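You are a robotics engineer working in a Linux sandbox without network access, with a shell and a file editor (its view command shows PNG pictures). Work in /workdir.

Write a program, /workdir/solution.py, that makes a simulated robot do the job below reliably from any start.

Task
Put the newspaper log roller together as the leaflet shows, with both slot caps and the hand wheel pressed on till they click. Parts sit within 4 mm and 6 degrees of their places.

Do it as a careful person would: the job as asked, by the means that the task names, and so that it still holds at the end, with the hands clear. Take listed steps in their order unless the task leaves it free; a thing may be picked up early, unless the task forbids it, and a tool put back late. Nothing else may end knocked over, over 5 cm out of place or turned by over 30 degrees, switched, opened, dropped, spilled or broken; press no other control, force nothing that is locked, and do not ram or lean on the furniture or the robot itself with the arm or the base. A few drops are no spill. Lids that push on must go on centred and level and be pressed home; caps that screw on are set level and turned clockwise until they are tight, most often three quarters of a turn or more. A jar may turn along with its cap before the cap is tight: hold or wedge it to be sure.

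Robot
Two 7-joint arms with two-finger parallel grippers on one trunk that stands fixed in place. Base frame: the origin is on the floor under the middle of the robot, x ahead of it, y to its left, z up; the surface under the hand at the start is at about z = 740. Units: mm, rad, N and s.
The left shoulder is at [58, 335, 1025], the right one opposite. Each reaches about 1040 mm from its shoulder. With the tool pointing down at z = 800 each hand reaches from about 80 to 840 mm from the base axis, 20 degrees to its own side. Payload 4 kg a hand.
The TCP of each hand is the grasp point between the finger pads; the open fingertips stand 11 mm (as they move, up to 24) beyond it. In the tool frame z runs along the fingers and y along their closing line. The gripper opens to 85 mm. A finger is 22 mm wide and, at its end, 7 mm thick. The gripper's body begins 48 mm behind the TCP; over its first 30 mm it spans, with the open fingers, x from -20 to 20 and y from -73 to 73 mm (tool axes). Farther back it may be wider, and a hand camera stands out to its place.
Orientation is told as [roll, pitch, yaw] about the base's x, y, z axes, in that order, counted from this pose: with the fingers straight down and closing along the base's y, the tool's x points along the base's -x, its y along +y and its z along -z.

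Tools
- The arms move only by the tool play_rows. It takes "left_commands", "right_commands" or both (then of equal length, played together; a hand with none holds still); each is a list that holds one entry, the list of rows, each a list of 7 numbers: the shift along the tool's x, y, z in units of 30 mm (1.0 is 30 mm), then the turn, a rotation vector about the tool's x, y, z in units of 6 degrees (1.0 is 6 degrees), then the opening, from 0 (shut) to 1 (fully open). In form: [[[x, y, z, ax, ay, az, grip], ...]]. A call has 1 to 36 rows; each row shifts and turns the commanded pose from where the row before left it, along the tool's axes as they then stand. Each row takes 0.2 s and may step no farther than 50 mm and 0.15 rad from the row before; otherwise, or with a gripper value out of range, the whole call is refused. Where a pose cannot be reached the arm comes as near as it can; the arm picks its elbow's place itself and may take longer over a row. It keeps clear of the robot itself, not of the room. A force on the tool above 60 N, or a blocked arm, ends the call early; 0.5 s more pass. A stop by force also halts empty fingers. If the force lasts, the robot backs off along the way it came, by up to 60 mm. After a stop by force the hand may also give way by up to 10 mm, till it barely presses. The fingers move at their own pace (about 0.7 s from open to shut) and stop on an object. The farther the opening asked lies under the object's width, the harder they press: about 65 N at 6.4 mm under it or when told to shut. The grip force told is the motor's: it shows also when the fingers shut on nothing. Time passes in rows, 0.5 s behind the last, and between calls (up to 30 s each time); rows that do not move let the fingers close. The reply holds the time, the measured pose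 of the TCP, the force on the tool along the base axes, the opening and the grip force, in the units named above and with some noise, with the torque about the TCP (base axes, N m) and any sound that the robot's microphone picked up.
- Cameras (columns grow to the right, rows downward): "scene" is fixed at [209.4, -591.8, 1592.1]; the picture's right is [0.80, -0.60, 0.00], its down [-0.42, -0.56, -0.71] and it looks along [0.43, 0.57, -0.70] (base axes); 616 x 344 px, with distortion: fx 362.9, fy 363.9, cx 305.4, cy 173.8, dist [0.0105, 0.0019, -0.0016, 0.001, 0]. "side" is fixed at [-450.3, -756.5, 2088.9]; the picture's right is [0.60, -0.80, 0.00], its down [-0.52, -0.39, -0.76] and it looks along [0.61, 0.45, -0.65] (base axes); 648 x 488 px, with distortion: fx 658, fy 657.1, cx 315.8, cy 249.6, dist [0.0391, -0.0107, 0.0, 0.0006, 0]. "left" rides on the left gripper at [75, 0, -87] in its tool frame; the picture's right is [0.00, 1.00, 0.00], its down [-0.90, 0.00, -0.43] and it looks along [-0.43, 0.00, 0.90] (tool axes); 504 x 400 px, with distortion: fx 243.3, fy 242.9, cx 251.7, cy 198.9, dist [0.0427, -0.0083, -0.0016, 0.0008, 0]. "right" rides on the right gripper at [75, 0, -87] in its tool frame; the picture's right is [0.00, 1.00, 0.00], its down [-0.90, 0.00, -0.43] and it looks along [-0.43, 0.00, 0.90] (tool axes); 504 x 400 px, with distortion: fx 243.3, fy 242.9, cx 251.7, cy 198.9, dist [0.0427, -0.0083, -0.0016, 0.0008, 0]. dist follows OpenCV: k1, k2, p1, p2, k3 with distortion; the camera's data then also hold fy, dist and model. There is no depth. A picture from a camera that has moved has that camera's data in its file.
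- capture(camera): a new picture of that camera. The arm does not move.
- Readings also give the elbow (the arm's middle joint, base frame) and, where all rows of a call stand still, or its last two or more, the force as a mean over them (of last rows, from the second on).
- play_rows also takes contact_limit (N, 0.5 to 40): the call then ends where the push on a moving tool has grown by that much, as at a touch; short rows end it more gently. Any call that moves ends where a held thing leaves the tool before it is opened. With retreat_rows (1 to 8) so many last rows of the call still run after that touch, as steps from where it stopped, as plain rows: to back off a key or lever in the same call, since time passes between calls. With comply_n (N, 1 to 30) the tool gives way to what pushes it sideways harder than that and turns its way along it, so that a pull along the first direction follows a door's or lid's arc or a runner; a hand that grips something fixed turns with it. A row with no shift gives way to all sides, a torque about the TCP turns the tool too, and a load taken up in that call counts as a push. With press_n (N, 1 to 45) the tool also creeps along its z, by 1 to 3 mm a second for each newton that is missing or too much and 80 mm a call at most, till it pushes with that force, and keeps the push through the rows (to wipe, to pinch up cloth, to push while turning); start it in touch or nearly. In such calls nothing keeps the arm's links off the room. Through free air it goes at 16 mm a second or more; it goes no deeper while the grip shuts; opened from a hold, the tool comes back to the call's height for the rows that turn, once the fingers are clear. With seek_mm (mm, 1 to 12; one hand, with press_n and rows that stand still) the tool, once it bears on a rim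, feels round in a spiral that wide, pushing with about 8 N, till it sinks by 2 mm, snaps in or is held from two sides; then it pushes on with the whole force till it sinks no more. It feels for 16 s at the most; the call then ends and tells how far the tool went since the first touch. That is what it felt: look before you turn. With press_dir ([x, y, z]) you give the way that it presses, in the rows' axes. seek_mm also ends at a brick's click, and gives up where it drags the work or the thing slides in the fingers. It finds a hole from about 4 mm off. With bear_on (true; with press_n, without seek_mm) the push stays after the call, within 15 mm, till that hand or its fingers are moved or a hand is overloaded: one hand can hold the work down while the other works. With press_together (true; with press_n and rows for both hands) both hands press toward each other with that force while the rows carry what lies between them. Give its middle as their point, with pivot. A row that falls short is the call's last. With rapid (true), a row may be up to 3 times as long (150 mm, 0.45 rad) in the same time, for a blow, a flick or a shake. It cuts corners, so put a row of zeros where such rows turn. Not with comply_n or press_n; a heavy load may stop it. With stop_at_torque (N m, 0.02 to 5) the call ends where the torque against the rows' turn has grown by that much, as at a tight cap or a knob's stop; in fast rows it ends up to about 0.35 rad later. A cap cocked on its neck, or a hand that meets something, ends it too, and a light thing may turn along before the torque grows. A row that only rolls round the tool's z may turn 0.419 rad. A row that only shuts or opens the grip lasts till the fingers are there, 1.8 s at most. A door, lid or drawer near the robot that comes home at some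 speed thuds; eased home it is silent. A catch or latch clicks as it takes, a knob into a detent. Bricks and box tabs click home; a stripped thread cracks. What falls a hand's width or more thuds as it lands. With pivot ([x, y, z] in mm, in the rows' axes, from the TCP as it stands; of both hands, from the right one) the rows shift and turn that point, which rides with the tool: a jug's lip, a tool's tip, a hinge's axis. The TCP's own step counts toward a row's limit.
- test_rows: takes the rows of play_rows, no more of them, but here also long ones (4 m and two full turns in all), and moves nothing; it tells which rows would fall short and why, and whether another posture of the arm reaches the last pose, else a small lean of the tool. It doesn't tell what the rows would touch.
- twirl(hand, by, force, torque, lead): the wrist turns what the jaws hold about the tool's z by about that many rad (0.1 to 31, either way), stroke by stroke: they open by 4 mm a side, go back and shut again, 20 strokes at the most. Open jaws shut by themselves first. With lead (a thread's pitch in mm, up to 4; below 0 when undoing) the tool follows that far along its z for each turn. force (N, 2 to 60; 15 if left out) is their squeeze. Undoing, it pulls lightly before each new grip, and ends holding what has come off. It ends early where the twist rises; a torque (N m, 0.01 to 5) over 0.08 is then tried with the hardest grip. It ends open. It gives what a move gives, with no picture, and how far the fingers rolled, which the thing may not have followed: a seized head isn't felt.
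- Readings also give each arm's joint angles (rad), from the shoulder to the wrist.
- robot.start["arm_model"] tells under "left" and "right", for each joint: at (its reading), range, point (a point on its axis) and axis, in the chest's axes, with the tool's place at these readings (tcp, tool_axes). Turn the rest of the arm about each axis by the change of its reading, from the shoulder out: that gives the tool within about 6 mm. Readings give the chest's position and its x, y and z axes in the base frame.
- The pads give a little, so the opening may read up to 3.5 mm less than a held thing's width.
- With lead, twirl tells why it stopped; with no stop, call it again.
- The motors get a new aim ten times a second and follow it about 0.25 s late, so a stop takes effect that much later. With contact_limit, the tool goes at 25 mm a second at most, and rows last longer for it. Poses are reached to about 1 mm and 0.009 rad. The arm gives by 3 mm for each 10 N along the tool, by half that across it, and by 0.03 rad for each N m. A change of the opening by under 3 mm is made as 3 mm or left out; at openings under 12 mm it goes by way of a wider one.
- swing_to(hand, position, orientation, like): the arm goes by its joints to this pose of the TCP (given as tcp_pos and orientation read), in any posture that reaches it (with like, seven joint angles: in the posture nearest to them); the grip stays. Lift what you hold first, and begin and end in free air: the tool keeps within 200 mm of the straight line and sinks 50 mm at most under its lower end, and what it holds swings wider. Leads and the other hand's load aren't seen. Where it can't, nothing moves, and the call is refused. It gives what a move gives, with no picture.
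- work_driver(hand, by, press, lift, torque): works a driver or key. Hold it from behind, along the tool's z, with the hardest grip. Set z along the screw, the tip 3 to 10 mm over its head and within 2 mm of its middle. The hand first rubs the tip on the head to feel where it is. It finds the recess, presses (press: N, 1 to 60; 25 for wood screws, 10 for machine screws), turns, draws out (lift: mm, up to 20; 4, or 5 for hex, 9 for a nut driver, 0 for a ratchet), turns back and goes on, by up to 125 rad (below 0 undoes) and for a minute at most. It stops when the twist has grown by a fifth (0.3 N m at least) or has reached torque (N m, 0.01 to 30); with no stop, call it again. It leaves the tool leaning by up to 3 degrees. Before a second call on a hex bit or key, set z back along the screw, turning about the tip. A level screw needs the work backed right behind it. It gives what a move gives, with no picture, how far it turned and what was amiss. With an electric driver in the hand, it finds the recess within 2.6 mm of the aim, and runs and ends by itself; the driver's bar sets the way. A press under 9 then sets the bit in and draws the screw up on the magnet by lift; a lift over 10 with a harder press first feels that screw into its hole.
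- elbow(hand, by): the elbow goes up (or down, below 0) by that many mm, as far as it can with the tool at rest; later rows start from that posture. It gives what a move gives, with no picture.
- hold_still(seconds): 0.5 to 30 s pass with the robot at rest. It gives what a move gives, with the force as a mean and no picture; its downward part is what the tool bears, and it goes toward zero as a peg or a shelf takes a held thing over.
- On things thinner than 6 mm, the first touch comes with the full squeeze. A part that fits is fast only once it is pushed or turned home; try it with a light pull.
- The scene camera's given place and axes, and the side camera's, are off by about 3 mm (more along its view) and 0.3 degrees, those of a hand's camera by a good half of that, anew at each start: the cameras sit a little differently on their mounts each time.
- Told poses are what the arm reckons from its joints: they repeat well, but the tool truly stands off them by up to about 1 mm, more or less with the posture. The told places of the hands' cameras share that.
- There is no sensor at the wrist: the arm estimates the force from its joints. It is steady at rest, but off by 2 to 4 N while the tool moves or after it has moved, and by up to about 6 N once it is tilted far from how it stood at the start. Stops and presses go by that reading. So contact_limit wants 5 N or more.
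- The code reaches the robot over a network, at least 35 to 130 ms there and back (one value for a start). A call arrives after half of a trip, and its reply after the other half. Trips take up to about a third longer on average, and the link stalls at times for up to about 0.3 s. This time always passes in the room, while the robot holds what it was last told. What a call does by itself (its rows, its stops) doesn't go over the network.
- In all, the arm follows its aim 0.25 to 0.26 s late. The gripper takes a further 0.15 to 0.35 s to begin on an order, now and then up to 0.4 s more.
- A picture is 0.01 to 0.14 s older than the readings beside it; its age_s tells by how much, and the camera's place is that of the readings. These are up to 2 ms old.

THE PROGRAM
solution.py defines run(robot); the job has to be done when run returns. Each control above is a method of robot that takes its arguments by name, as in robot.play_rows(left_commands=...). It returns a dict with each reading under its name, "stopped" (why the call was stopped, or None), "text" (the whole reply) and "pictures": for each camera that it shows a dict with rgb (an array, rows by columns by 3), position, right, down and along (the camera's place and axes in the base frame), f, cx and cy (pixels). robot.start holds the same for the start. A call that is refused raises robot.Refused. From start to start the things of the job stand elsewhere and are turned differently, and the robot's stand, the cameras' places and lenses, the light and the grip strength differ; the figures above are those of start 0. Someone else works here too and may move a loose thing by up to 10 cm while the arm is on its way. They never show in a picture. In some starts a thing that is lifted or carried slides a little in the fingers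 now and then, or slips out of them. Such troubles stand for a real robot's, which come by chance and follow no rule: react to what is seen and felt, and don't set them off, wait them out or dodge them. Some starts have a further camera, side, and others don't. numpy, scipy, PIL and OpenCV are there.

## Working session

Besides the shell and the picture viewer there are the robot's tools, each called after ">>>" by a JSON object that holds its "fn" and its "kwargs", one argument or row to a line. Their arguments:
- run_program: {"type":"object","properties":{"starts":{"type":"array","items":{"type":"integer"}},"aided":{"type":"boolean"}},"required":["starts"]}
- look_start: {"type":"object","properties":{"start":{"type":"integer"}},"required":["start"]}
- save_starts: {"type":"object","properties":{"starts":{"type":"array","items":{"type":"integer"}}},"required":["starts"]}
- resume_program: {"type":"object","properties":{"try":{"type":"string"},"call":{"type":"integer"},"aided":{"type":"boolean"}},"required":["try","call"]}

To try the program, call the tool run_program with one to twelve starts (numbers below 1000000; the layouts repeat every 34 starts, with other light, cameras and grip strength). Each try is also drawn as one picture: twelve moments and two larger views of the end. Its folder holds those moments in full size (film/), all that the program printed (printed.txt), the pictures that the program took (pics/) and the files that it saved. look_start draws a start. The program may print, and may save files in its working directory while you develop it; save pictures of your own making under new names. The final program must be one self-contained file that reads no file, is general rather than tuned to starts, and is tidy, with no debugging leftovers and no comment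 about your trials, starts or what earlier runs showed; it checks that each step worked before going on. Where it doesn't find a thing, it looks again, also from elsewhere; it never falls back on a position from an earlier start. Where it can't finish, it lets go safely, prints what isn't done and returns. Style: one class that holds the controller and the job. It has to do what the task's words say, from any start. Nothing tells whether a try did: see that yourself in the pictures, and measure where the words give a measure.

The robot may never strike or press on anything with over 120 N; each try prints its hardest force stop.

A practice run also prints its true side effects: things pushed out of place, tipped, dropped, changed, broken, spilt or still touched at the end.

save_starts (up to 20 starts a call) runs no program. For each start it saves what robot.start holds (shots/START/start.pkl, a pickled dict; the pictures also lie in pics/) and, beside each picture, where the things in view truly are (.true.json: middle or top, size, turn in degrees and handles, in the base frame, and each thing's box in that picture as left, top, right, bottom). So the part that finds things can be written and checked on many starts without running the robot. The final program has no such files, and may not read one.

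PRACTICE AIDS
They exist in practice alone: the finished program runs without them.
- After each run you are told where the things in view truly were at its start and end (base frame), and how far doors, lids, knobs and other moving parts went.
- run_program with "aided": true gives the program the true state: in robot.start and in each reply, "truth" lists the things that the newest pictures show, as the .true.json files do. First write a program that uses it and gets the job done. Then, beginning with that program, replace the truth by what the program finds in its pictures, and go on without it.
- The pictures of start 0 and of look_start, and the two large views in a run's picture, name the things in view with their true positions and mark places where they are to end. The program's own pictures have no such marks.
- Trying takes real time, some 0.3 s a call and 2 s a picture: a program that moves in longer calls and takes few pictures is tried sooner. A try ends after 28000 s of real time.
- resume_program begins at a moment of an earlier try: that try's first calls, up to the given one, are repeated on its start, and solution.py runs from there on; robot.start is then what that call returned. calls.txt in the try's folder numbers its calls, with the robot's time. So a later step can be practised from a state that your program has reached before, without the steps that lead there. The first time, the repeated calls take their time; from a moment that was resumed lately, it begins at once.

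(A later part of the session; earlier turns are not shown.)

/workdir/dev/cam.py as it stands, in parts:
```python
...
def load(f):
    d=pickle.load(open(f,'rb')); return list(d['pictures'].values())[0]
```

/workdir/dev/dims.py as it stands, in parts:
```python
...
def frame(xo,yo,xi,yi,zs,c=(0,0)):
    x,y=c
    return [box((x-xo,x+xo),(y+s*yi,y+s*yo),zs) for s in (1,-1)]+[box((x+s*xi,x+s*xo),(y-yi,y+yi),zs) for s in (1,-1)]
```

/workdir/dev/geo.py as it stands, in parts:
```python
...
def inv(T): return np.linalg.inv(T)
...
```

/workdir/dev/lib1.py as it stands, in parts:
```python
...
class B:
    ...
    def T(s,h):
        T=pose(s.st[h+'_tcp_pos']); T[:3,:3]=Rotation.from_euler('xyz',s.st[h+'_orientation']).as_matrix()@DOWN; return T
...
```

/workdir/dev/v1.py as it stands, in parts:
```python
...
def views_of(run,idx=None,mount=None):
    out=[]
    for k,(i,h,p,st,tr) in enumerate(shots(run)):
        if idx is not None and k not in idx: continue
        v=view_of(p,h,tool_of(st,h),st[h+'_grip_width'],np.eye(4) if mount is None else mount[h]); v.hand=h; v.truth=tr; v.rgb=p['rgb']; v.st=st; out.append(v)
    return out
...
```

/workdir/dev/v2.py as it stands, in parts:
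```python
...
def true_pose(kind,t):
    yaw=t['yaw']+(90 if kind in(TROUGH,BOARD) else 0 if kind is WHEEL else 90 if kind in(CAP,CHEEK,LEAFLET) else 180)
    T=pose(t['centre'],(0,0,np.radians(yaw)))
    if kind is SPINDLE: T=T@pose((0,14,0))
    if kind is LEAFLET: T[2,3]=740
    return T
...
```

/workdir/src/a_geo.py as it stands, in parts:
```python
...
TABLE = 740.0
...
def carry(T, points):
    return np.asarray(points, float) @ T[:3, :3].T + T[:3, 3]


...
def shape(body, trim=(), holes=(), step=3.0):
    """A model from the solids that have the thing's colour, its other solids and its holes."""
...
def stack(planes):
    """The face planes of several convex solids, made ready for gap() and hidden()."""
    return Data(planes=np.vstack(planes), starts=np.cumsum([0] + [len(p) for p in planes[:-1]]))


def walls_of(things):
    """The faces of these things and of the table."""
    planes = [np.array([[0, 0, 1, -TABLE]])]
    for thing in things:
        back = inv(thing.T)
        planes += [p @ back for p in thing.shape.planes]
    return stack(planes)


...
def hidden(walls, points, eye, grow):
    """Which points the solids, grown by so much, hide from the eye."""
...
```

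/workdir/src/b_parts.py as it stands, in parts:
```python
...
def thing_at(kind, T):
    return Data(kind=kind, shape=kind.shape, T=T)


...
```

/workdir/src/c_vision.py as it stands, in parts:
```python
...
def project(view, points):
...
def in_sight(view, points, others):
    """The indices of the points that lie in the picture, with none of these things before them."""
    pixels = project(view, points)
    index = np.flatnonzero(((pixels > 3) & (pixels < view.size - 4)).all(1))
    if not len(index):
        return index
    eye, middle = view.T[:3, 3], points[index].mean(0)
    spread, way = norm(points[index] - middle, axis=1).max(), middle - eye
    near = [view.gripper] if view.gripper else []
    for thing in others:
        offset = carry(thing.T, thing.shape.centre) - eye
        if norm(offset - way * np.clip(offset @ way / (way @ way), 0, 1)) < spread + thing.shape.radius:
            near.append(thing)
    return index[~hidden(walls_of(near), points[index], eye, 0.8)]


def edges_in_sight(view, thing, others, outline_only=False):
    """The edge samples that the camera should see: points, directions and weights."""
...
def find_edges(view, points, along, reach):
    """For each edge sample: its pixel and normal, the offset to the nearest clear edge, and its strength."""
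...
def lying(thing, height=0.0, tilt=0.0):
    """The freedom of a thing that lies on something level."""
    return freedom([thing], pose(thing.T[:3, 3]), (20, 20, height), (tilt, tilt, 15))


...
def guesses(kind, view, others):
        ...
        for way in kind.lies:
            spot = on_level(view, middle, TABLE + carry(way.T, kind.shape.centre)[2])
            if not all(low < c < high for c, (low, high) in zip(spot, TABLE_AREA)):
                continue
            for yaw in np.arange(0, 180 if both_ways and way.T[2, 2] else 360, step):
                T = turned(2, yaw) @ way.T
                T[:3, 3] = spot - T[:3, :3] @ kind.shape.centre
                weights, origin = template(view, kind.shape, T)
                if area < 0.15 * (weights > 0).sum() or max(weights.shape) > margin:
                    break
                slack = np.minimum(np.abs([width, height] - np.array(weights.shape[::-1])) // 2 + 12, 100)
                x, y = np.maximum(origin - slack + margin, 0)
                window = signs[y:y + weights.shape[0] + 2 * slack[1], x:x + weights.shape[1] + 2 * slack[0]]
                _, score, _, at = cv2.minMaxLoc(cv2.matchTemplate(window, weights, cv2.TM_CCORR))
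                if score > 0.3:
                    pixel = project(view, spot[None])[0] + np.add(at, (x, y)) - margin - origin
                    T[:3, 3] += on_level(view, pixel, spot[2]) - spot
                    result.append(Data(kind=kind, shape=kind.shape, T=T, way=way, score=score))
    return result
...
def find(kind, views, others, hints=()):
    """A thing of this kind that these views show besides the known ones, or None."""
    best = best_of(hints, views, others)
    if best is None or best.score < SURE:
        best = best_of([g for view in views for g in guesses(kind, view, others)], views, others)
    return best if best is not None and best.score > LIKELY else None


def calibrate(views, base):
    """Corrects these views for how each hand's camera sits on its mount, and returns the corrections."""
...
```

```bash
cd /workdir && cat dev/v1.py dev/v2.py dev/v5.py dev/lib1.py dev/tail.py dev/logs.py dev/e5.py
```

```text
import sys,time; sys.path.insert(0,'dev')
from logs import *
exec(''.join(open(f'src/{n}.py').read() for n in ('a_geo','b_parts','c_vision')))
DOWN=np.diag([-1.,1,-1])
def tool_of(st,h):
    T=pose(st[h+'_tcp_pos']); T[:3,:3]=Rotation.from_euler('xyz',st[h+'_orientation']).as_matrix()@DOWN; return T
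def views_of(run,idx=None,mount=None):
    out=[]
    for k,(i,h,p,st,tr) in enumerate(shots(run)):
        if idx is not None and k not in idx: continue
        v=view_of(p,h,tool_of(st,h),st[h+'_grip_width'],np.eye(4) if mount is None else mount[h]); v.hand=h; v.truth=tr; v.rgb=p['rgb']; v.st=st; out.append(v)
    return out
def draw(v,things,s=2,others=None,gamma=.8):
    im=cv2.resize(v.rgb[...,::-1],None,fx=s,fy=s,interpolation=cv2.INTER_CUBIC); im=(255*(im/255)**gamma).astype(np.uint8)
    for t in things:
        P,_,_=edges_in_sight(v,t,things if others is None else others)
        if len(P):
            for u in project(v,P): cv2.circle(im,tuple(np.round(((u+.5)*s-.5)*16).astype(int)),10,(0,0,255),-1,cv2.LINE_AA,4)
    return im
def tile(ims,cols,out='view/a.png'):
    ims=list(ims)
    while len(ims)%cols: ims.append(ims[0]*0)
    cv2.imwrite(out,np.vstack([np.hstack(ims[i:i+cols]) for i in range(0,len(ims),cols)]))
def classes(v):
    im=np.zeros((*v.image.shape[:2],3),np.uint8)+230
    for k,c in dict(steel=(200,150,200),dark=(0,0,0),wood=(40,110,170),yellow=(0,230,255),green=(0,160,0),blue=(255,60,0)).items(): im[v.colours[k]]=c
    return im
if __name__=='__main__':
    ims=[]
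    for s,idx in((28,(0,3,4,5)),(4,(0,3,4,8)),(13,(1,3,6,9)),(0,(0,3,7,9))):
        ims+=[classes(v) for v in views_of(f'runs/010_start{s}',idx)]
    tile(ims,4)
from v1 import *
def true_pose(kind,t):
    yaw=t['yaw']+(90 if kind in(TROUGH,BOARD) else 0 if kind is WHEEL else 90 if kind in(CAP,CHEEK,LEAFLET) else 180)
    T=pose(t['centre'],(0,0,np.radians(yaw)))
    if kind is SPINDLE: T=T@pose((0,14,0))
    if kind is LEAFLET: T[2,3]=740
    return T
def error(th,truth):
    c=[true_pose(th.kind,t) for t in truth if t['name']==th.kind.name]
    if not c: return None
    T=min(c,key=lambda T:norm(T[:3,3]-th.T[:3,3])); return (th.T[:3,3]-T[:3,3]).round(1).tolist(),round(mismatch(th.kind,T,th.T)[1],1)
if __name__=='__main__':
  np.set_printoptions(suppress=True,precision=2,linewidth=200)
  for s in sys.argv[1:]:
    vs=views_of(f'runs/010_start{s}'); truth=[t for v in vs for t in v.truth]; t0=time.time()
    base=find(BASE,vs[2:4],[]); m=calibrate(vs,base); things=[base]; print('start',s,base.T[:3,3],m['left'][:3,3],m['right'][:3,3],round(time.time()-t0,1))
    for kind in (LEAFLET,TROUGH,CHEEK,CHEEK,WHEEL,ROLLER,SPINDLE,BOARD,CAP,CAP):
        t0=time.time(); hints=[]
        if kind is SPINDLE: hints=[Data(kind=kind,shape=kind.shape,way=kind.lies[0],score=1,T=th.T@pose((x,0,-5))@tw) for x in(-56,56) for tw in HALF_TURN]
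        th=find(kind,vs,things,hints)
        if th is None: print('  ',kind.name,'none'); continue
        p=th.proof; e=error(th,truth)
        if e is None or max(map(abs,e[0]))>1.5 or e[1]>1.2 or th.score<.6 or time.time()-t0>5: print(f'   {kind.name:16s} {time.time()-t0:4.1f}s way {[w is th.way for w in kind.lies].index(True)} seen {p.seen:.1f} col {p.colour:.2f} edge {p.edges:.2f}',e and (e[0],float(e[1])))
        things.append(th)
        if th.way.rest: things.append(Data(shape=th.way.rest,T=th.T@inv(th.way.T),kind=None))
    tile([draw(v,things,1) for v in vs],4)
from v2 import *
def crop(v,things,c,half=70,s=3):
    im=draw(v,things,s); u=(project(v,np.array([c],float))[0]*s).astype(int); im=cv2.copyMakeBorder(im,900,900,900,900,0); x,y=np.clip(u+900,half*s,None)
    o=im[y-half*s:y+half*s,x-half*s:x+half*s]
    return o if o.shape[:2]==(2*half*s,)*2 else np.zeros((2*half*s,2*half*s,3),np.uint8)
if __name__=='__main__':
    ims=[]
    for s,kind,idx in((0,TROUGH,(3,5,7,8)),(15,CHEEK,(5,6,7,8)),(30,SPINDLE,(0,1,3,4))):
        vs=views_of(f'runs/010_start{s}'); truth=[t for v in vs for t in v.truth]; base=find(BASE,vs[2:4],[]); calibrate(vs,base)
        ths=list({tuple(t['centre']):thing_at(kind,true_pose(kind,t)) for t in truth if t['name']==kind.name}.values())
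        for th in ths:
            T=th.T.copy(); fit([(v,th) for v in vs],[lying(th)],ths); print(kind.name,apart(T,th.T),evidence(th,vs,ths)); print([round(evidence(th,[v],ths).edges,2) for v in vs])
        ims+=[crop(vs[i],ths,ths[0].T[:3,3],80) for i in idx]
    tile(ims,4)
import pickle
DOWN=np.diag([-1.,1,-1])
SH={'left':np.array([58,335,1025.]),'right':np.array([58,-335,1025.])}
def hand_pose(p,yaw,lean=(0,0)):
    T=pose(p); T[:3,:3]=Rotation.from_rotvec([*lean,0]).as_matrix()@Rotation.from_rotvec([0,0,yaw]).as_matrix()@DOWN; return T
def split(h,T,near=0.):
    z=T[:3,2]; ax=np.cross([0,0,-1.],z); s=np.linalg.norm(ax); lean=ax/(s+1e-12)*np.arctan2(s,-z[2])
    M=Rotation.from_rotvec(-lean).as_matrix()@T[:3,:3]@DOWN; yaw=np.arctan2(M[1,0],M[0,0])
    d=T[:3,3]-309.5*z-SH[h]; mid=np.arctan2(d[1],d[0])+np.pi+near
    return np.r_[T[:3,3],mid+(yaw-mid+np.pi)%(2*np.pi)-np.pi,lean[:2]]
class B:
    def __init__(s,robot): s.r=robot; s.st=robot.start; s.grip={'left':1.,'right':1.}
    def T(s,h):
        T=pose(s.st[h+'_tcp_pos']); T[:3,:3]=Rotation.from_euler('xyz',s.st[h+'_orientation']).as_matrix()@DOWN; return T
    def move(s,h,goals,step=45,ang=.14,quiet=False,**kw):
        if not isinstance(goals,list): goals=[goals]
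        A=s.T(h); a=split(h,A,s.st[h+'_joint angles'][6]*(1 if h=='right' else -1)); rows=[]
        for G in goals:
            b=split(h,G); n=max(1,int(np.ceil(max(np.linalg.norm((b-a)[:3])/step,(abs(b[3]-a[3])+np.linalg.norm((b-a)[4:]))/ang))))
            for k in range(1,n+1):
                c=a+(b-a)*k/n; N=hand_pose(c[:3],c[3],c[4:]); D=inv(A)@N; A=N
                rows.append([*map(float,D[:3,3]/30),*map(float,Rotation.from_matrix(D[:3,:3]).as_rotvec()/np.radians(6)),s.grip[h]])
            a=b
        rows.append([0.]*6+[s.grip[h]])
        for i in range(0,len(rows),36):
            s.st=s.r.play_rows(**{h+'_commands':[rows[i:i+36]]},**kw)
            if s.st['stopped']: print('STOP',s.st['stopped']); break
        E=inv(G)@s.T(h)
        if not quiet: print('move',h,G[:3,3].round(0),'err',E[:3,3].round(1),np.degrees(Rotation.from_matrix(E[:3,:3]).as_rotvec()).round(1),'F',s.st[h+'_wrist_force'],'q',np.round(s.st[h+'_joint angles'],2))
    def jaws(s,h,w):
        s.grip[h]=w/85; s.st=s.r.play_rows(**{h+'_commands':[[[0.]*6+[s.grip[h]]]*2]}); print('jaws',w,s.st[h+'_grip_width'],s.st[h+'_grip_force'])
    def cap(s,c,name):
        r=s.r.capture(camera=c); r['st']={k:v for k,v in s.st.items() if k!='pictures'}
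        pickle.dump(r,open(f'{name}.pkl','wb')); return r
    def aim(s,tgt,dist,yaw,tilt):
        T=flat(0,0,0,np.radians(yaw))@hand_pose((0,0,0),0,(0,-np.radians(tilt)))
        d=T[:3,:3]@[-np.sin(np.radians(14)),0,np.cos(np.radians(14))]
        T[:3,3]=np.array(tgt)-d*dist-T[:3,:3]@[75,0,-87]; return T
    def over(s,h,G,z):
        A=s.T(h); A[2,3]=max(z,A[2,3]); U=G.copy(); U[2,3]=max(z,G[2,3]); s.move(h,[A,U,G])
    def look(s,h,name,tgt,dist,yaw,tilt,z=950):
        s.over(h,s.aim(tgt,dist,yaw,tilt),z); s.cap(h,name)


# ---- development recorder (not part of the final program)
import pickle as _pickle, time as _time
class _Recorder:
    def __init__(s, robot):
        s._r = robot; s.start = robot.start; s.Refused = robot.Refused; s.log = [('start', {}, robot.start)]
    def __getattr__(s, name):
        def call(**kw):
            r = getattr(s._r, name)(**kw); s.log.append((name, kw, r)); return r
        return call
_run = run
def run(robot):
    rec = _Recorder(robot); t0 = _time.process_time()
    try: _run(rec)
    finally:
        _pickle.dump(rec.log, open('log.pkl', 'wb')); print('cpu', round(_time.process_time() - t0, 1), 'calls', len(rec.log), 'pictures', sum(n == 'capture' for n, _, _ in rec.log))
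import pickle, numpy as np, cv2, sys
def log(run): return pickle.load(open(f'{run}/log.pkl','rb'))
def shots(run):
    out=[]; st=None
    for i,(n,kw,r) in enumerate(log(run)):
        if 't' in r: st=r
        if n=='capture': out.append((i,kw['camera'],r['pictures'][kw['camera']],st,r.get('truth')))
    return out
def sheet(run,idx=None,out='view/a.png',cols=4,s=1.0,gamma=.8):
    S=shots(run); ims=[]
    for k,(i,h,p,st,_) in enumerate(S):
        if idx is not None and k not in idx: continue
        im=cv2.resize(p['rgb'][...,::-1],None,fx=s,fy=s,interpolation=cv2.INTER_CUBIC); im=(255*(im/255)**gamma).astype(np.uint8)
        cv2.putText(im,f'{k} (call {i}) {h} t={st["t"]}',(5,15),0,.5,(0,0,255),1); ims.append(im)
    while len(ims)%cols: ims.append(ims[0]*0)
    cv2.imwrite(out,np.vstack([np.hstack(ims[i:i+cols]) for i in range(0,len(ims),cols)]))
if __name__=='__main__':
    a=sys.argv; idx=eval(a[2]) if len(a)>2 else None
    sheet(a[1],idx,cols=int(a[3]) if len(a)>3 else 4,s=float(a[4]) if len(a)>4 else 1)
def run(robot):
    b=B(robot); rad=np.radians
    def spot(x,y,z,yaw,tilt):
        T=flat(0,0,0,rad(yaw))@hand_pose((0,0,0),0,(0,rad(tilt)))
        T[:3,3]=np.array([x,y,z])-T[:3,:3]@[75,0,-87]; return T
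    b.move('left',hand_pose([330,480,1060],rad(200)),quiet=True)
    for p in [(600,-280,1150,180,12),(770,-300,1150,180,15),(690,-60,1180,180,40),(650,0,1150,180,12),(650,-20,1040,250,12)]:
        b.move('right',spot(*p),quiet=True); robot.capture(camera='right')
    b.move('right',hand_pose([330,-480,1060],rad(160)),quiet=True)
    for p in [(560,430,1150,180,12),(770,430,1150,180,18),(740,170,1150,180,28),(570,110,1150,180,12),(650,100,1040,110,12)]:
        b.move('left',spot(*p),quiet=True); robot.capture(camera='left')
```

View /workdir/start0/pics/000_scene.png

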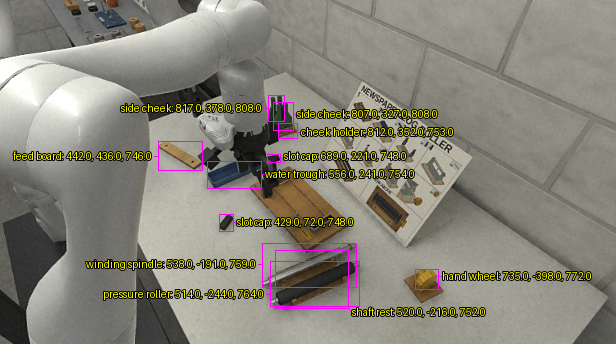

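```bash
cd /workdir && python3 dev/logs.py runs/010_start15 "range(10)" 4 1 && ls runs shots/0 shots/0/pics && cat shots/0/pics/*scene.true.json | head -c 3000
```

```text
runs:
002_start1
004_start30
005_start30
006_start30
007_start30
008_start30
009_start0
009_start5
010_start0
010_start1
010_start13
010_start15
010_start17
010_start2
010_start25
010_start27
010_start28
010_start30
010_start4
010_start5

shots/0:
pics
start.pkl

shots/0/pics:
000_left.json
000_left.png
000_left.true.json
000_right.json
000_right.png
000_right.true.json
000_scene.json
000_scene.png
000_scene.true.json
000_side.json
000_side.png
000_side.true.json
{"time_s": 0.0, "things": [{"name": "side cheek", "centre": [817.0, 378.0, 808.0], "size": [12.0, 70.0, 120.0], "yaw": -101.0, "tilt": 0, "foot_top_z": [748.0, 868.0], "box": [268, 95, 284, 121]}, {"name": "side cheek", "centre": [807.0, 327.0, 808.0], "size": [12.0, 70.0, 120.0], "yaw": -101.0, "tilt": 0, "foot_top_z": [748.0, 868.0], "box": [273, 102, 293, 130]}, {"name": "water trough", "centre": [556.0, 241.0, 754.0], "size": [181.0, 55.0, 28.0], "yaw": -3.0, "tilt": 0, "foot_top_z": [740.0, 768.0], "box": [207, 161, 261, 188]}, {"name": "feed board", "centre": [442.0, 436.0, 746.0], "size": [190.0, 36.0, 12.0], "yaw": -74.0, "tilt": 0, "foot_top_z": [740.0, 752.0], "box": [158, 141, 202, 170]}, {"name": "winding spindle", "centre": [538.0, -191.0, 759.0], "size": [22.0, 22.0, 270.0], "yaw": -101.0, "tilt": 90, "foot_top_z": [746.0, 772.0], "box": [262, 243, 356, 287]}, {"name": "pressure roller", "centre": [514.0, -244.0, 764.0], "size": [32.0, 32.0, 244.0], "yaw": -101.0, "tilt": 90, "foot_top_z": [745.0, 782.0], "box": [270, 261, 359, 306]}, {"name": "slot cap", "centre": [689.0, 221.0, 748.0], "size": [19.0, 47.0, 16.0], "yaw": 75.0,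 "tilt": 0, "foot_top_z": [740.0, 756.0], "box": [267, 154, 280, 162]}, {"name": "slot cap", "centre": [429.0, 72.0, 748.0], "size": [19.0, 47.0, 16.0], "yaw": -61.0, "tilt": 0, "foot_top_z": [740.0, 756.0], "box": [219, 214, 233, 231]}, {"name": "hand wheel", "centre": [735.0, -398.0, 772.0], "size": [53.0, 53.0, 32.0], "yaw": -11.0, "tilt": 90, "foot_top_z": [743.0, 802.0], "box": [415, 269, 438, 289]}, {"name": "shaft rest", "centre": [520.0, -216.0, 752.0], "size": [100.0, 160.0, 25.0], "yaw": -101.0, "tilt": 0, "foot_top_z": [740.0, 765.0], "box": [275, 250, 348, 308]}, {"name": "cheek holder", "centre": [812.0, 352.0, 753.0], "size": [90.0, 96.0, 26.0], "yaw": -101.0, "tilt": 0, "foot_top_z": [740.0, 766.0], "box": [278, 123, 297, 138]}]}
```

View /workdir/view/a.png

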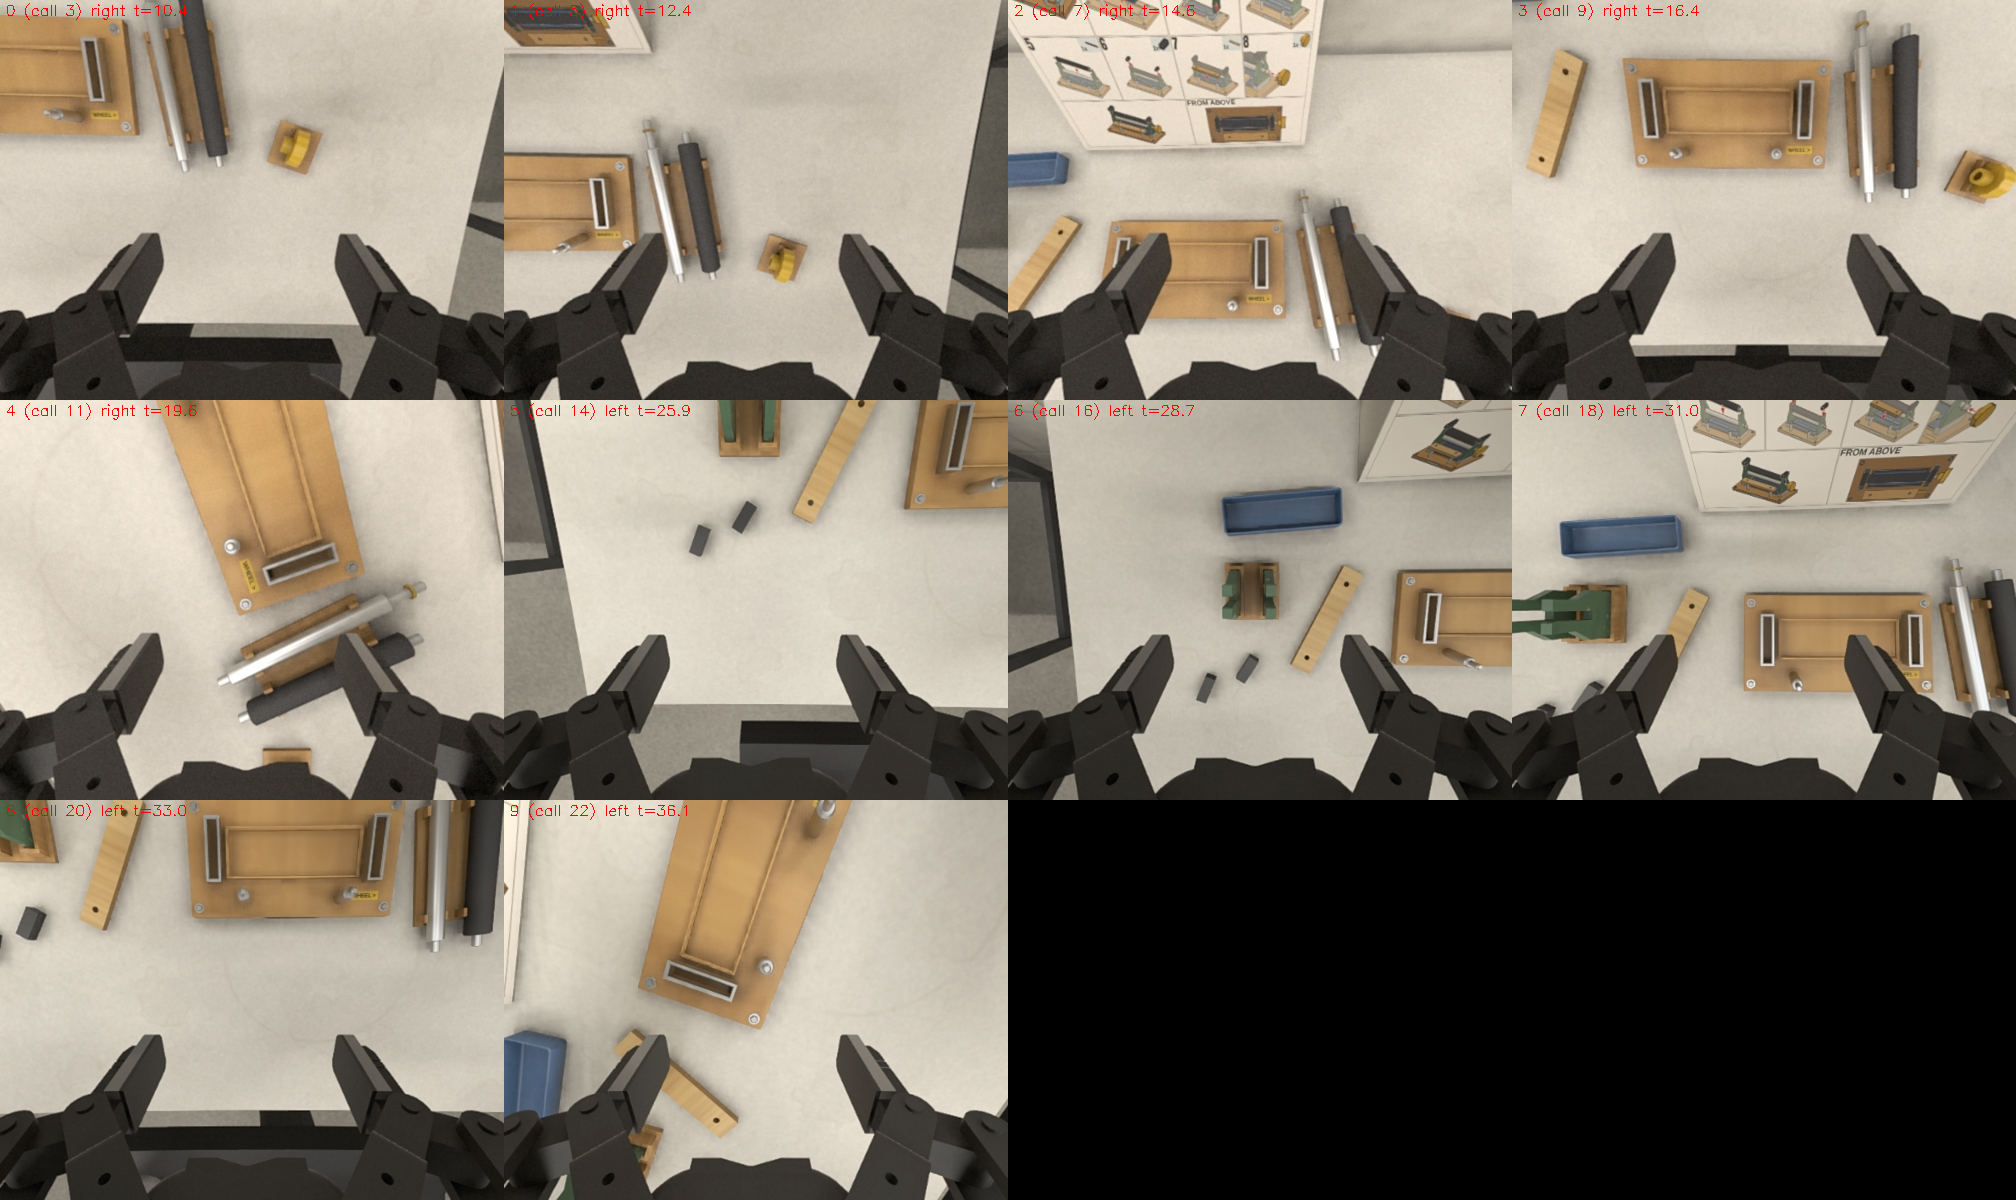

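```bash
cd /workdir && python3 - <<'E'
import re
p='src/a_geo.py'; s=open(p).read()
s=s.replace('''    """The faces of these things and of the table."""
    planes = [np.array([[0, 0, 1, -TABLE]])]
    for thing in things:
        back = inv(thing.T)
        planes += [p @ back for p in thing.shape.planes]
    return stack(planes)
''','''    """The faces of these things, in the base frame."""
    return stack([planes @ back for thing in things for back in [inv(thing.T)] for planes in thing.shape.planes])
''')
open(p,'w').write(s)
p='src/c_vision.py'; s=open(p).read()
s=s.replace("    return index[~hidden(walls_of(near), points[index], eye, 0.8)]","    return index[~hidden(walls_of(near), points[index], eye, 0.8)] if near else index")
s=s.replace("""                if area < 0.15 * (weights > 0).sum() or max(weights.shape) > margin:
                    break
""","""                if area < 0.15 * (weights > 0).sum() or max(weights.shape) > margin:
                    break
""")
open(p,'w').write(s)
E
OMP_NUM_THREADS=1 python3 dev/v5.py
```

```text
water trough (np.float64(0.41990902594651863), np.float64(0.42154939804086916)) namespace(seen=4.873333333333333, colour=np.float64(0.9849521203830369), edges=np.float64(0.5106153003428423), score=np.float64(0.5029316227727038))
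[0.0, 0.0, np.float64(0.71), np.float64(0.5), 0.0, np.float64(0.41), np.float64(0.64), np.float64(0.67), np.float64(0.46), np.float64(0.48)]
side cheek (np.float64(0.6677674506629683), np.float64(0.3369062140380852)) namespace(seen=1.8533333333333333, colour=np.float64(0.8489208633093526), edges=np.float64(0.817723451282069), score=np.float64(0.6941824982106773))
[0.0, 0.0, 0.0, 0.0, 0.0, np.float64(0.67), np.float64(0.83), np.float64(0.89), 0.0, 0.0]
side cheek (np.float64(0.5364028241437087), np.float64(0.16686816420644165)) namespace(seen=2.86, colour=np.float64(0.8857808857808858), edges=np.float64(0.6744573154287138), score=np.float64(0.5974213982818444))
[0.0, 0.0, 0.0, 0.0, 0.0, np.float64(0.68), np.float64(0.72), np.float64(0.71), np.float64(0.32), np.float64(0.77)]
winding spindle (np.float64(0.6725628136393585), np.float64(0.1718365347607652)) namespace(seen=5.633333333333334, colour=np.float64(0.6733727810650888), edges=np.float64(0.48142117941118545), score=np.float64(0.324175918443745))
[np.float64(0.42), np.float64(0.54), np.float64(0.38), np.float64(0.47), np.float64(0.6), 0.0, 0.0, np.float64(0.57), np.float64(0.42), 0.0]
```

View /workdir/view/a.png

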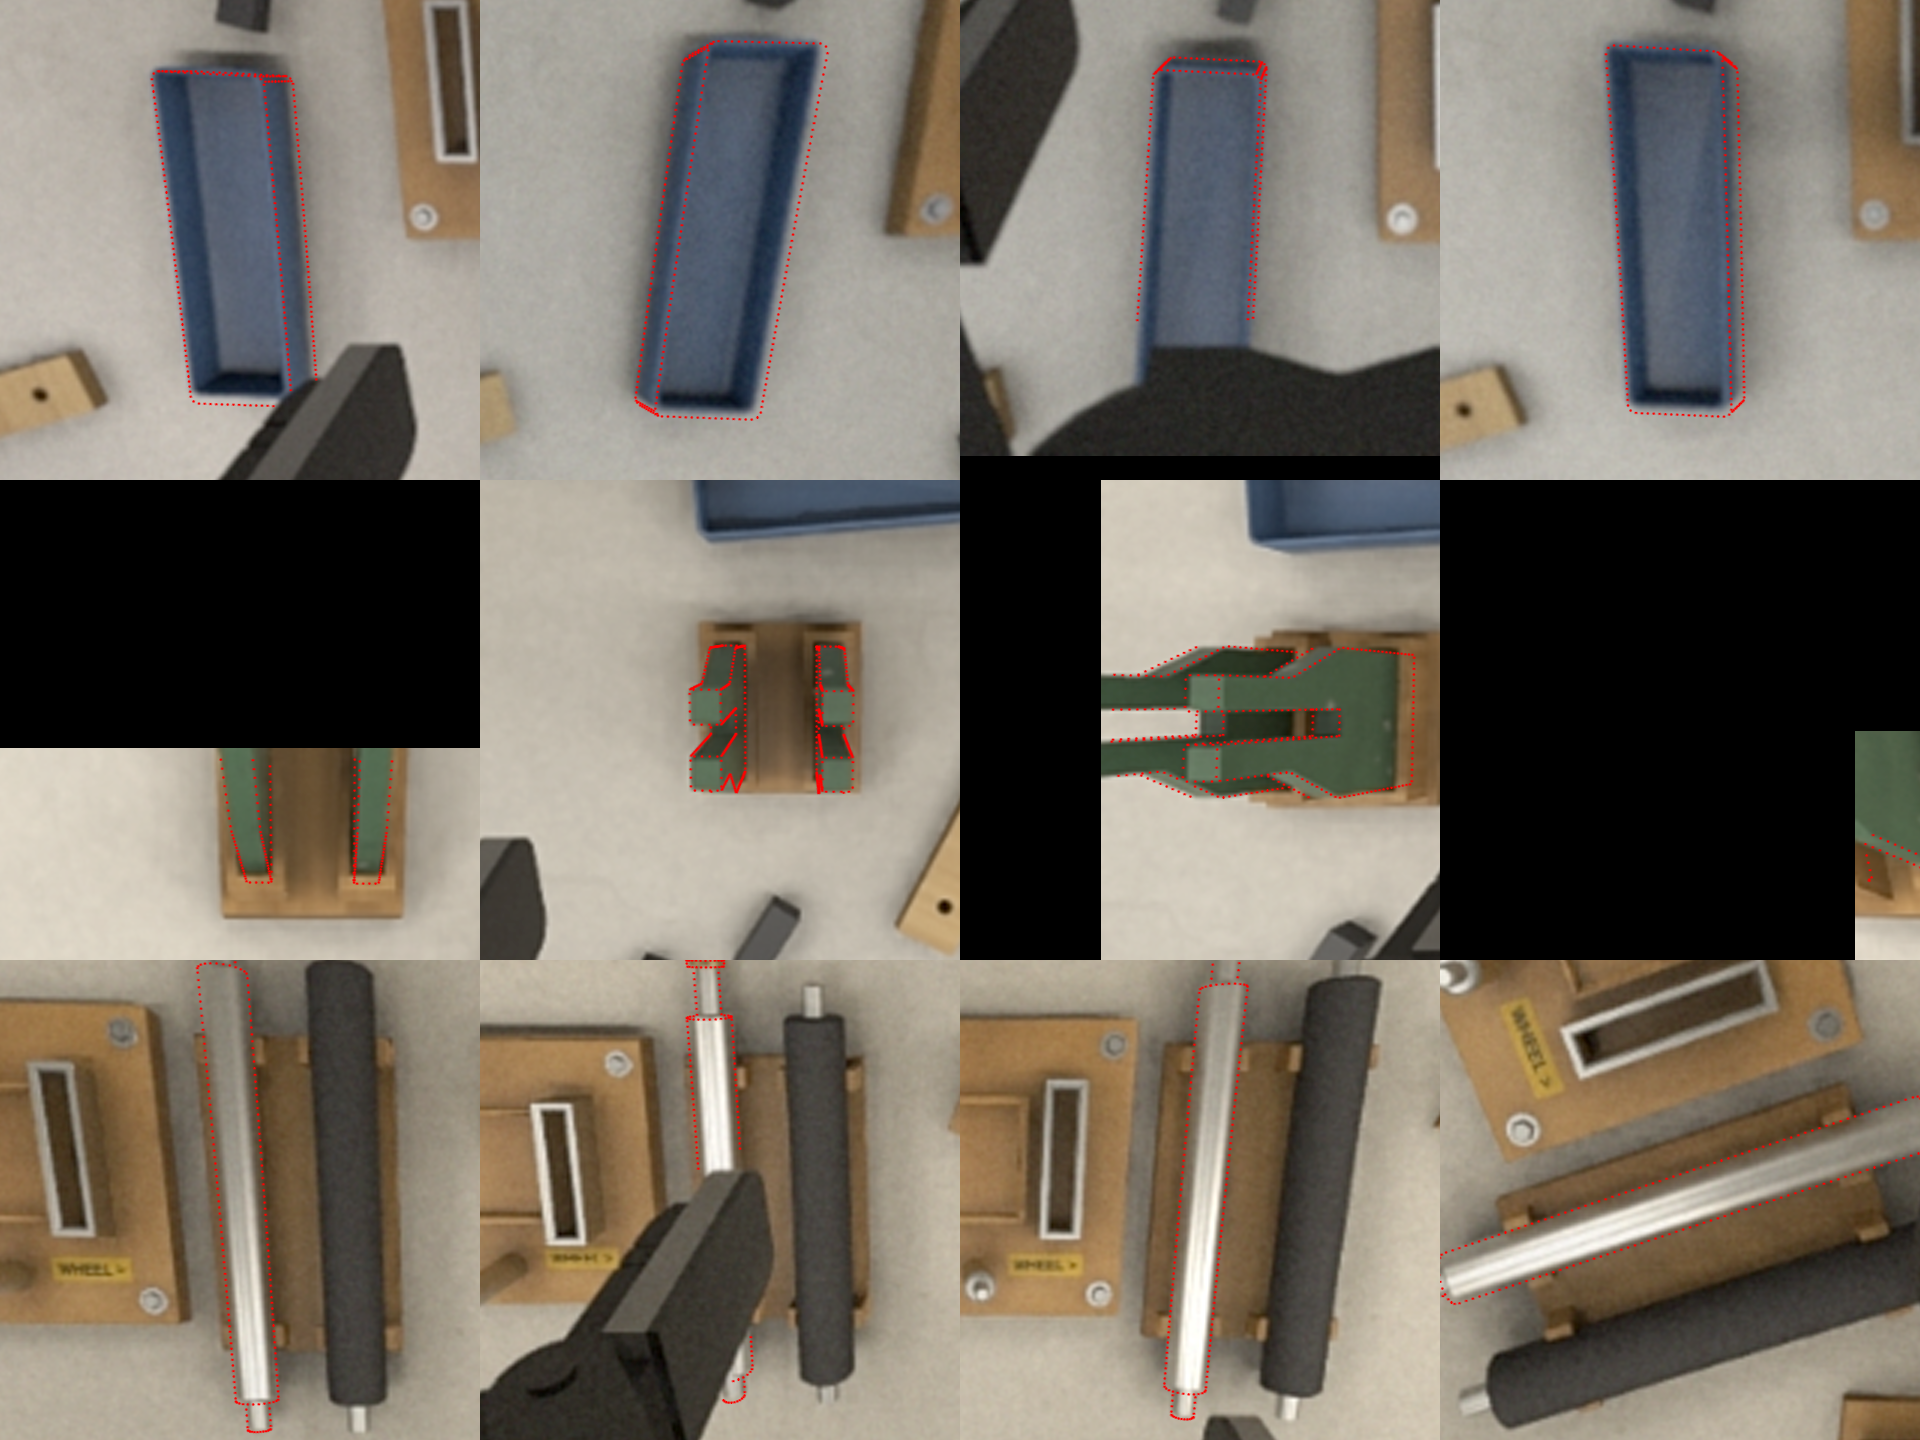

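```bash
cd /workdir && ls runs/006_start30/*.pkl runs/007_start30/*.pkl | tr '\n' ' ' && cat dev/dims.py | head -40
```

```text
runs/006_start30/base_front.pkl runs/006_start30/base_right.pkl runs/006_start30/base_top3.pkl runs/006_start30/board_top.pkl runs/006_start30/cap_side.pkl runs/006_start30/cap_top.pkl runs/006_start30/ch_front.pkl runs/006_start30/ch_top.pkl runs/006_start30/peg_front.pkl runs/006_start30/sh_end.pkl runs/006_start30/sh_top.pkl runs/006_start30/sh_top_near.pkl runs/006_start30/tr_side.pkl runs/006_start30/tr_top.pkl runs/006_start30/wh_back.pkl runs/006_start30/wh_front.pkl runs/007_start30/b1.pkl runs/007_start30/b2.pkl runs/007_start30/b3.pkl runs/007_start30/b4.pkl runs/007_start30/b5.pkl runs/007_start30/b6.pkl runs/007_start30/cap_held.pkl runs/007_start30/cap_held2.pkl runs/007_start30/cap_pre.pkl runs/007_start30/cap_under.pkl runs/007_start30/cap_under2.pkl runs/007_start30/ch_side.pkl runs/007_start30/ch_side2.pkl runs/007_start30/ch_side3.pkl runs/007_start30/ch_top.pkl runs/007_start30/g_front0.pkl runs/007_start30/g_front19.pkl runs/007_start30/g_front36.pkl runs/007_start30/g_front55.pkl runs/007_start30/g_front85.pkl runs/007_start30/g_own0.pkl runs/007_start30/g_own19.pkl runs/007_start30/g_own36.pkl runs/007_start30/g_own55.pkl runs/007_start30/g_own85.pkl runs/007_start30/g_side0.pkl runs/007_start30/g_side85.pkl runs/007_start30/sh_far.pkl runs/007_start30/sh_far2.pkl runs/007_start30/sh_near.pkl runs/007_start30/wh_back.pkl runs/007_start30/wh_hub.pkl runs/007_start30/wh_top.pkl runs/007_start30/wh_top2.pkl # fit dimensions of parametric models over several views
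from geo import *
from cam import load
def fit_dims(build,par,free,views,T0,camfree=True,iters=(4,3,2,2,1.5,1.5,1.5),posefree=(0,1,5),pv=0.3,others=(),verbose=True):
    par=dict(par); T=T0.copy(); base=[v.T.copy() for v in views]
    groups=sorted(set(v.hand for v in views))
    nv=len(views); cam={g:np.zeros(6) for g in groups}; own=np.zeros((nv,3))
    def camT(k,c,o): return pose(o)@base[k]@pose(c[:3],c[3:]*0.01)
    for reach in iters:
        sol,hol=build(par); m=model(sol,hol,2.0); allp=list(sol)+list(hol)
        # how each sample moves with the dims: interpolate via the edge's two end points
        def moved(name):
            p2=dict(par); p2[name]+=0.01; s2,h2=build(p2); s2=list(s2)+list(h2); out=np.zeros_like(m.p)
            for k,(s,t) in enumerate(zip(allp,s2)):
                j=np.flatnonzero(m.piece==k)
                if not len(j) or np.allclose(s,t,atol=1e-7,rtol=0): continue
                d=s[None]-m.p[j,None]; al=(d*m.t[j,None]).sum(2); perp=np.linalg.norm(d-al[...,None]*m.t[j,None],axis=2)
                a=np.where((perp<1e-5)&(al<0),al,-1e9).argmax(1); b=np.where((perp<1e-5)&(al>0),al,1e9).argmin(1); r=np.arange(len(j))
                u=(-al[r,a]/(al[r,b]-al[r,a]))[:,None]; out[j]=((t-s)[a]*(1-u)+(t-s)[b]*u)/0.01
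            return out
        D=[moved(f) for f in free]
        n0=len(free)+len(posefree); N=n0+6*len(groups)+3*nv
        H=np.zeros((N,N)); g=np.zeros(N); rs=[]
        for k,v in enumerate(views):
            v.T=camT(k,cam[v.hand],own[k]); i=visible(v,m,T,others)
            if not len(i): continue
            P=carry(T,m.p[i]); uv,t,n=normals(v,P,m.t[i]@T[:3,:3].T); off,st=find_edges(v,uv,t,n,reach)
            w=m.w[i]*np.clip((st-3)/12,0,1)/(1+(off/(0.3*reach))**2)**2
            J=np.zeros((len(i),N)); f=lambda P,Tc=None:((project(v,P,Tc)-uv)*n).sum(1)/0.01
            for a,d in enumerate(D): J[:,a]=f(carry(T,m.p[i]+0.01*d[i]))
            for a,ax in enumerate(posefree):
                e=np.eye(6)[ax]*0.01; J[:,len(free)+a]=f(carry(T@pose(e[:3],e[3:]*0.01),m.p[i]))
            o=n0+6*groups.index(v.hand)
            for a in range(6): J[:,o+a]=f(P,camT(k,cam[v.hand]+np.eye(6)[a]*0.01,own[k]))
            o=n0+6*len(groups)+3*k
            for a in range(3): J[:,o+a]=f(P,camT(k,cam[v.hand],own[k]+np.eye(3)[a]*0.01))
            H+=J.T@(J*w[:,None]); g+=J.T@(w*off); rs.append(np.sqrt((w*off**2).sum()/w.sum()))
        x=np.r_[np.zeros(n0),np.concatenate([cam[h] for h in groups]),own.ravel()]
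        sig=np.r_[np.full(n0,3.),np.tile([1.5,1.5,1.5,.2,.2,.2] if camfree else [1e-3]*6,len(groups)),np.full(3*nv,pv)]
        d=np.linalg.solve(H+np.diag(1/sig**2),g-x/sig**2)
```

```bash
cd /workdir && python3 - <<'E'
import pickle,cv2,numpy as np
ims=[]
for f in ('006_start30/tr_side','006_start30/tr_top'):
    r=pickle.load(open(f'runs/{f}.pkl','rb')); p=list(r['pictures'].values())[0]
    ims.append(cv2.resize(p['rgb'][...,::-1],None,fx=2,fy=2,interpolation=cv2.INTER_CUBIC))
cv2.imwrite('view/a.png',np.hstack(ims))
E
```

```text
(no output)
```

View /workdir/view/a.png

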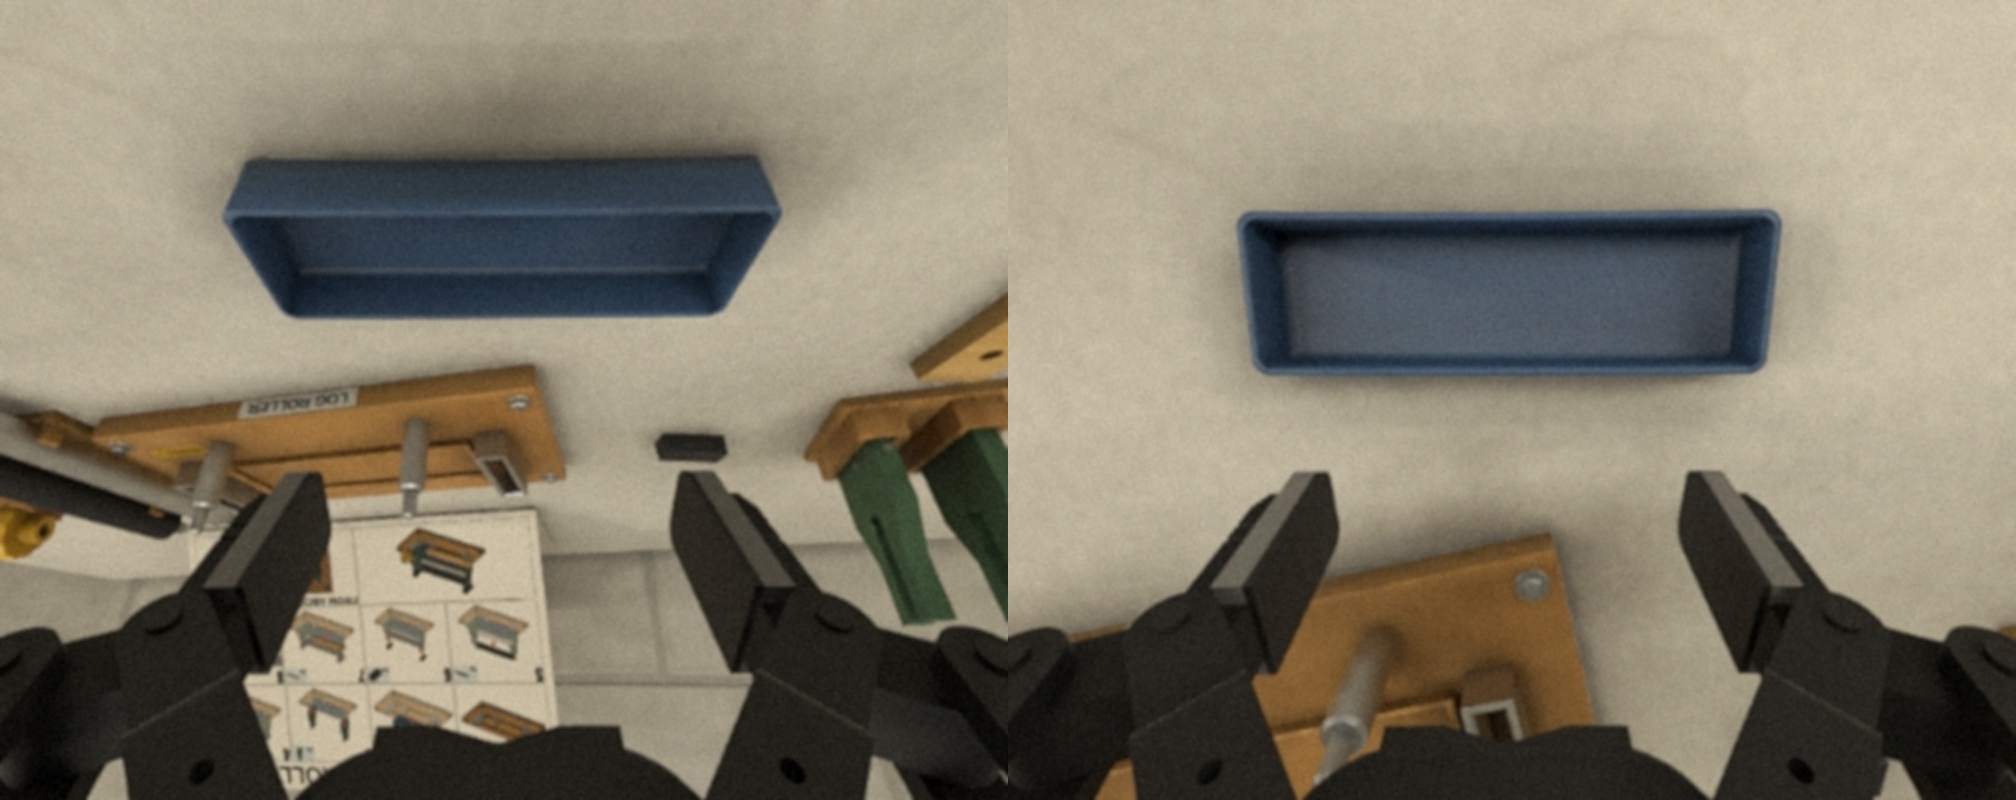

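```bash
cd /workdir && cat > dev/v6.py <<'E'
from v2 import *
import pickle,os
def prepared(s):
    vs=views_of(f'runs/010_start{s}'); truth=[t for v in vs for t in v.truth]; base=find(BASE,vs[2:4],[]); calibrate(vs,base); return vs,truth,base
if __name__=='__main__':
  np.set_printoptions(suppress=True,precision=2,linewidth=200)
  res={}
  for s in (0,1,2,4,13,15,28,30):
    vs,truth,base=prepared(s)
    for kind in (TROUGH,SPINDLE,ROLLER,CAP,BOARD,WHEEL):
        th=[thing_at(kind,true_pose(kind,t)) for t in truth if t['name']==kind.name][0]
        fit([(v,th) for v in vs],[lying(th)],[],(2,2,2))
        for v in vs:
            P,al,w=edges_in_sight(v,th,[],True)
            if len(P)<5: continue
            px,n,off,st=find_edges(v,P,al,3)
            c=project(v,th.T[None,:3,3])[0]; sg=np.sign(((px-c)*n).sum(1)); scale=norm(P-v.T[:3,3],axis=1)/243
            L=carry(inv(th.T),P); A=np.abs(al@th.T[:3,:3])
            for l,a,o,q,sc in zip(L,A,off*sg,st,scale):
                if q<6: continue
                key=(kind.name,'xyz'[a.argmax()] if kind not in(SPINDLE,ROLLER,WHEEL) else ('y' if a[1]>.9 else 'ring'),('top' if l[2]>0 else 'bot') if kind not in(SPINDLE,ROLLER,WHEEL) else round(np.hypot(l[0],l[2])))
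                res.setdefault(key,[]).append((o,o*sc))
  for k in sorted(res,key=str): r=np.array(res[k]); print(k,len(r),'px',np.percentile(r[:,0],[25,50,75]),'mm',np.median(r[:,1]).round(2))
E
cd /workdir && OMP_NUM_THREADS=1 python3 dev/v6.py
```

```text
('feed board', 'x', 'bot') 333 px [-0.43  0.11  0.51] mm 0.21
('feed board', 'x', 'top') 807 px [-0.63 -0.22  0.25] mm -0.44
('feed board', 'y', 'bot') 2099 px [-0.31  0.01  0.37] mm 0.02
('feed board', 'y', 'top') 2310 px [-0.68 -0.42 -0.11] mm -0.79
('feed board', 'z', 'bot') 127 px [-0.45 -0.08  0.38] mm -0.16
('feed board', 'z', 'top') 120 px [-0.44  0.07  0.33] mm 0.12
('hand wheel', 'ring', 12) 290 px [-0.57 -0.12  0.09] mm -0.25
('hand wheel', 'ring', 26) 577 px [-0.62 -0.14  0.31] mm -0.24
('hand wheel', 'ring', 7) 275 px [-1.43 -0.76  0.14] mm -1.4
('hand wheel', 'y', 12) 225 px [-0.49 -0.11  0.31] mm -0.22
('hand wheel', 'y', 26) 217 px [-0.09  0.35  0.8 ] mm 0.59
('pressure roller', 'ring', 16) 691 px [-1.16 -0.58 -0.06] mm -1.03
('pressure roller', 'ring', 6) 682 px [-0.99 -0.43  0.08] mm -0.77
('pressure roller', 'y', 16) 4612 px [-0.45 -0.02  0.4 ] mm -0.04
('pressure roller', 'y', 6) 503 px [-1.22  0.06  0.46] mm 0.11
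('slot cap', 'x', 'bot') 921 px [-0.73 -0.13  0.03] mm -0.23
('slot cap', 'x', 'top') 834 px [-0.91 -0.5  -0.16] mm -0.93
('slot cap', 'y', 'bot') 312 px [-0.25 -0.04  0.14] mm -0.08
('slot cap', 'y', 'top') 376 px [-1.15 -0.8  -0.31] mm -1.26
('slot cap', 'z', 'bot') 302 px [-0.76 -0.47 -0.15] mm -0.8
('slot cap', 'z', 'top') 295 px [-0.85 -0.54 -0.23] mm -0.94
('water trough', 'x', 'bot') 520 px [-1.   -0.43  0.04] mm -0.78
('water trough', 'x', 'top') 784 px [-2.17 -1.57 -0.65] mm -2.59
('water trough', 'y', 'bot') 2381 px [-1.37 -0.8  -0.06] mm -1.52
('water trough', 'y', 'top') 2263 px [-1.97 -1.34 -0.72] mm -2.35
('water trough', 'z', 'bot') 381 px [-1.52 -0.86 -0.26] mm -1.48
('water trough', 'z', 'top') 316 px [-1.61 -0.95 -0.37] mm -1.53
('winding spindle', 'ring', 11) 726 px [-1.59 -0.49  0.28] mm -0.89
('winding spindle', 'ring', 6) 752 px [-1.05 -0.34  0.2 ] mm -0.6
('winding spindle', 'ring', 9) 665 px [-0.32  0.08  0.47] mm 0.15
('winding spindle', 'y', 11) 5117 px [-2.2  -0.99  0.18] mm -1.71
('winding spindle', 'y', 6) 1129 px [-1.66 -0.38  0.37] mm -0.69
('winding spindle', 'y', 9) 72 px [-0.28  0.01  0.43] mm 0.02
```

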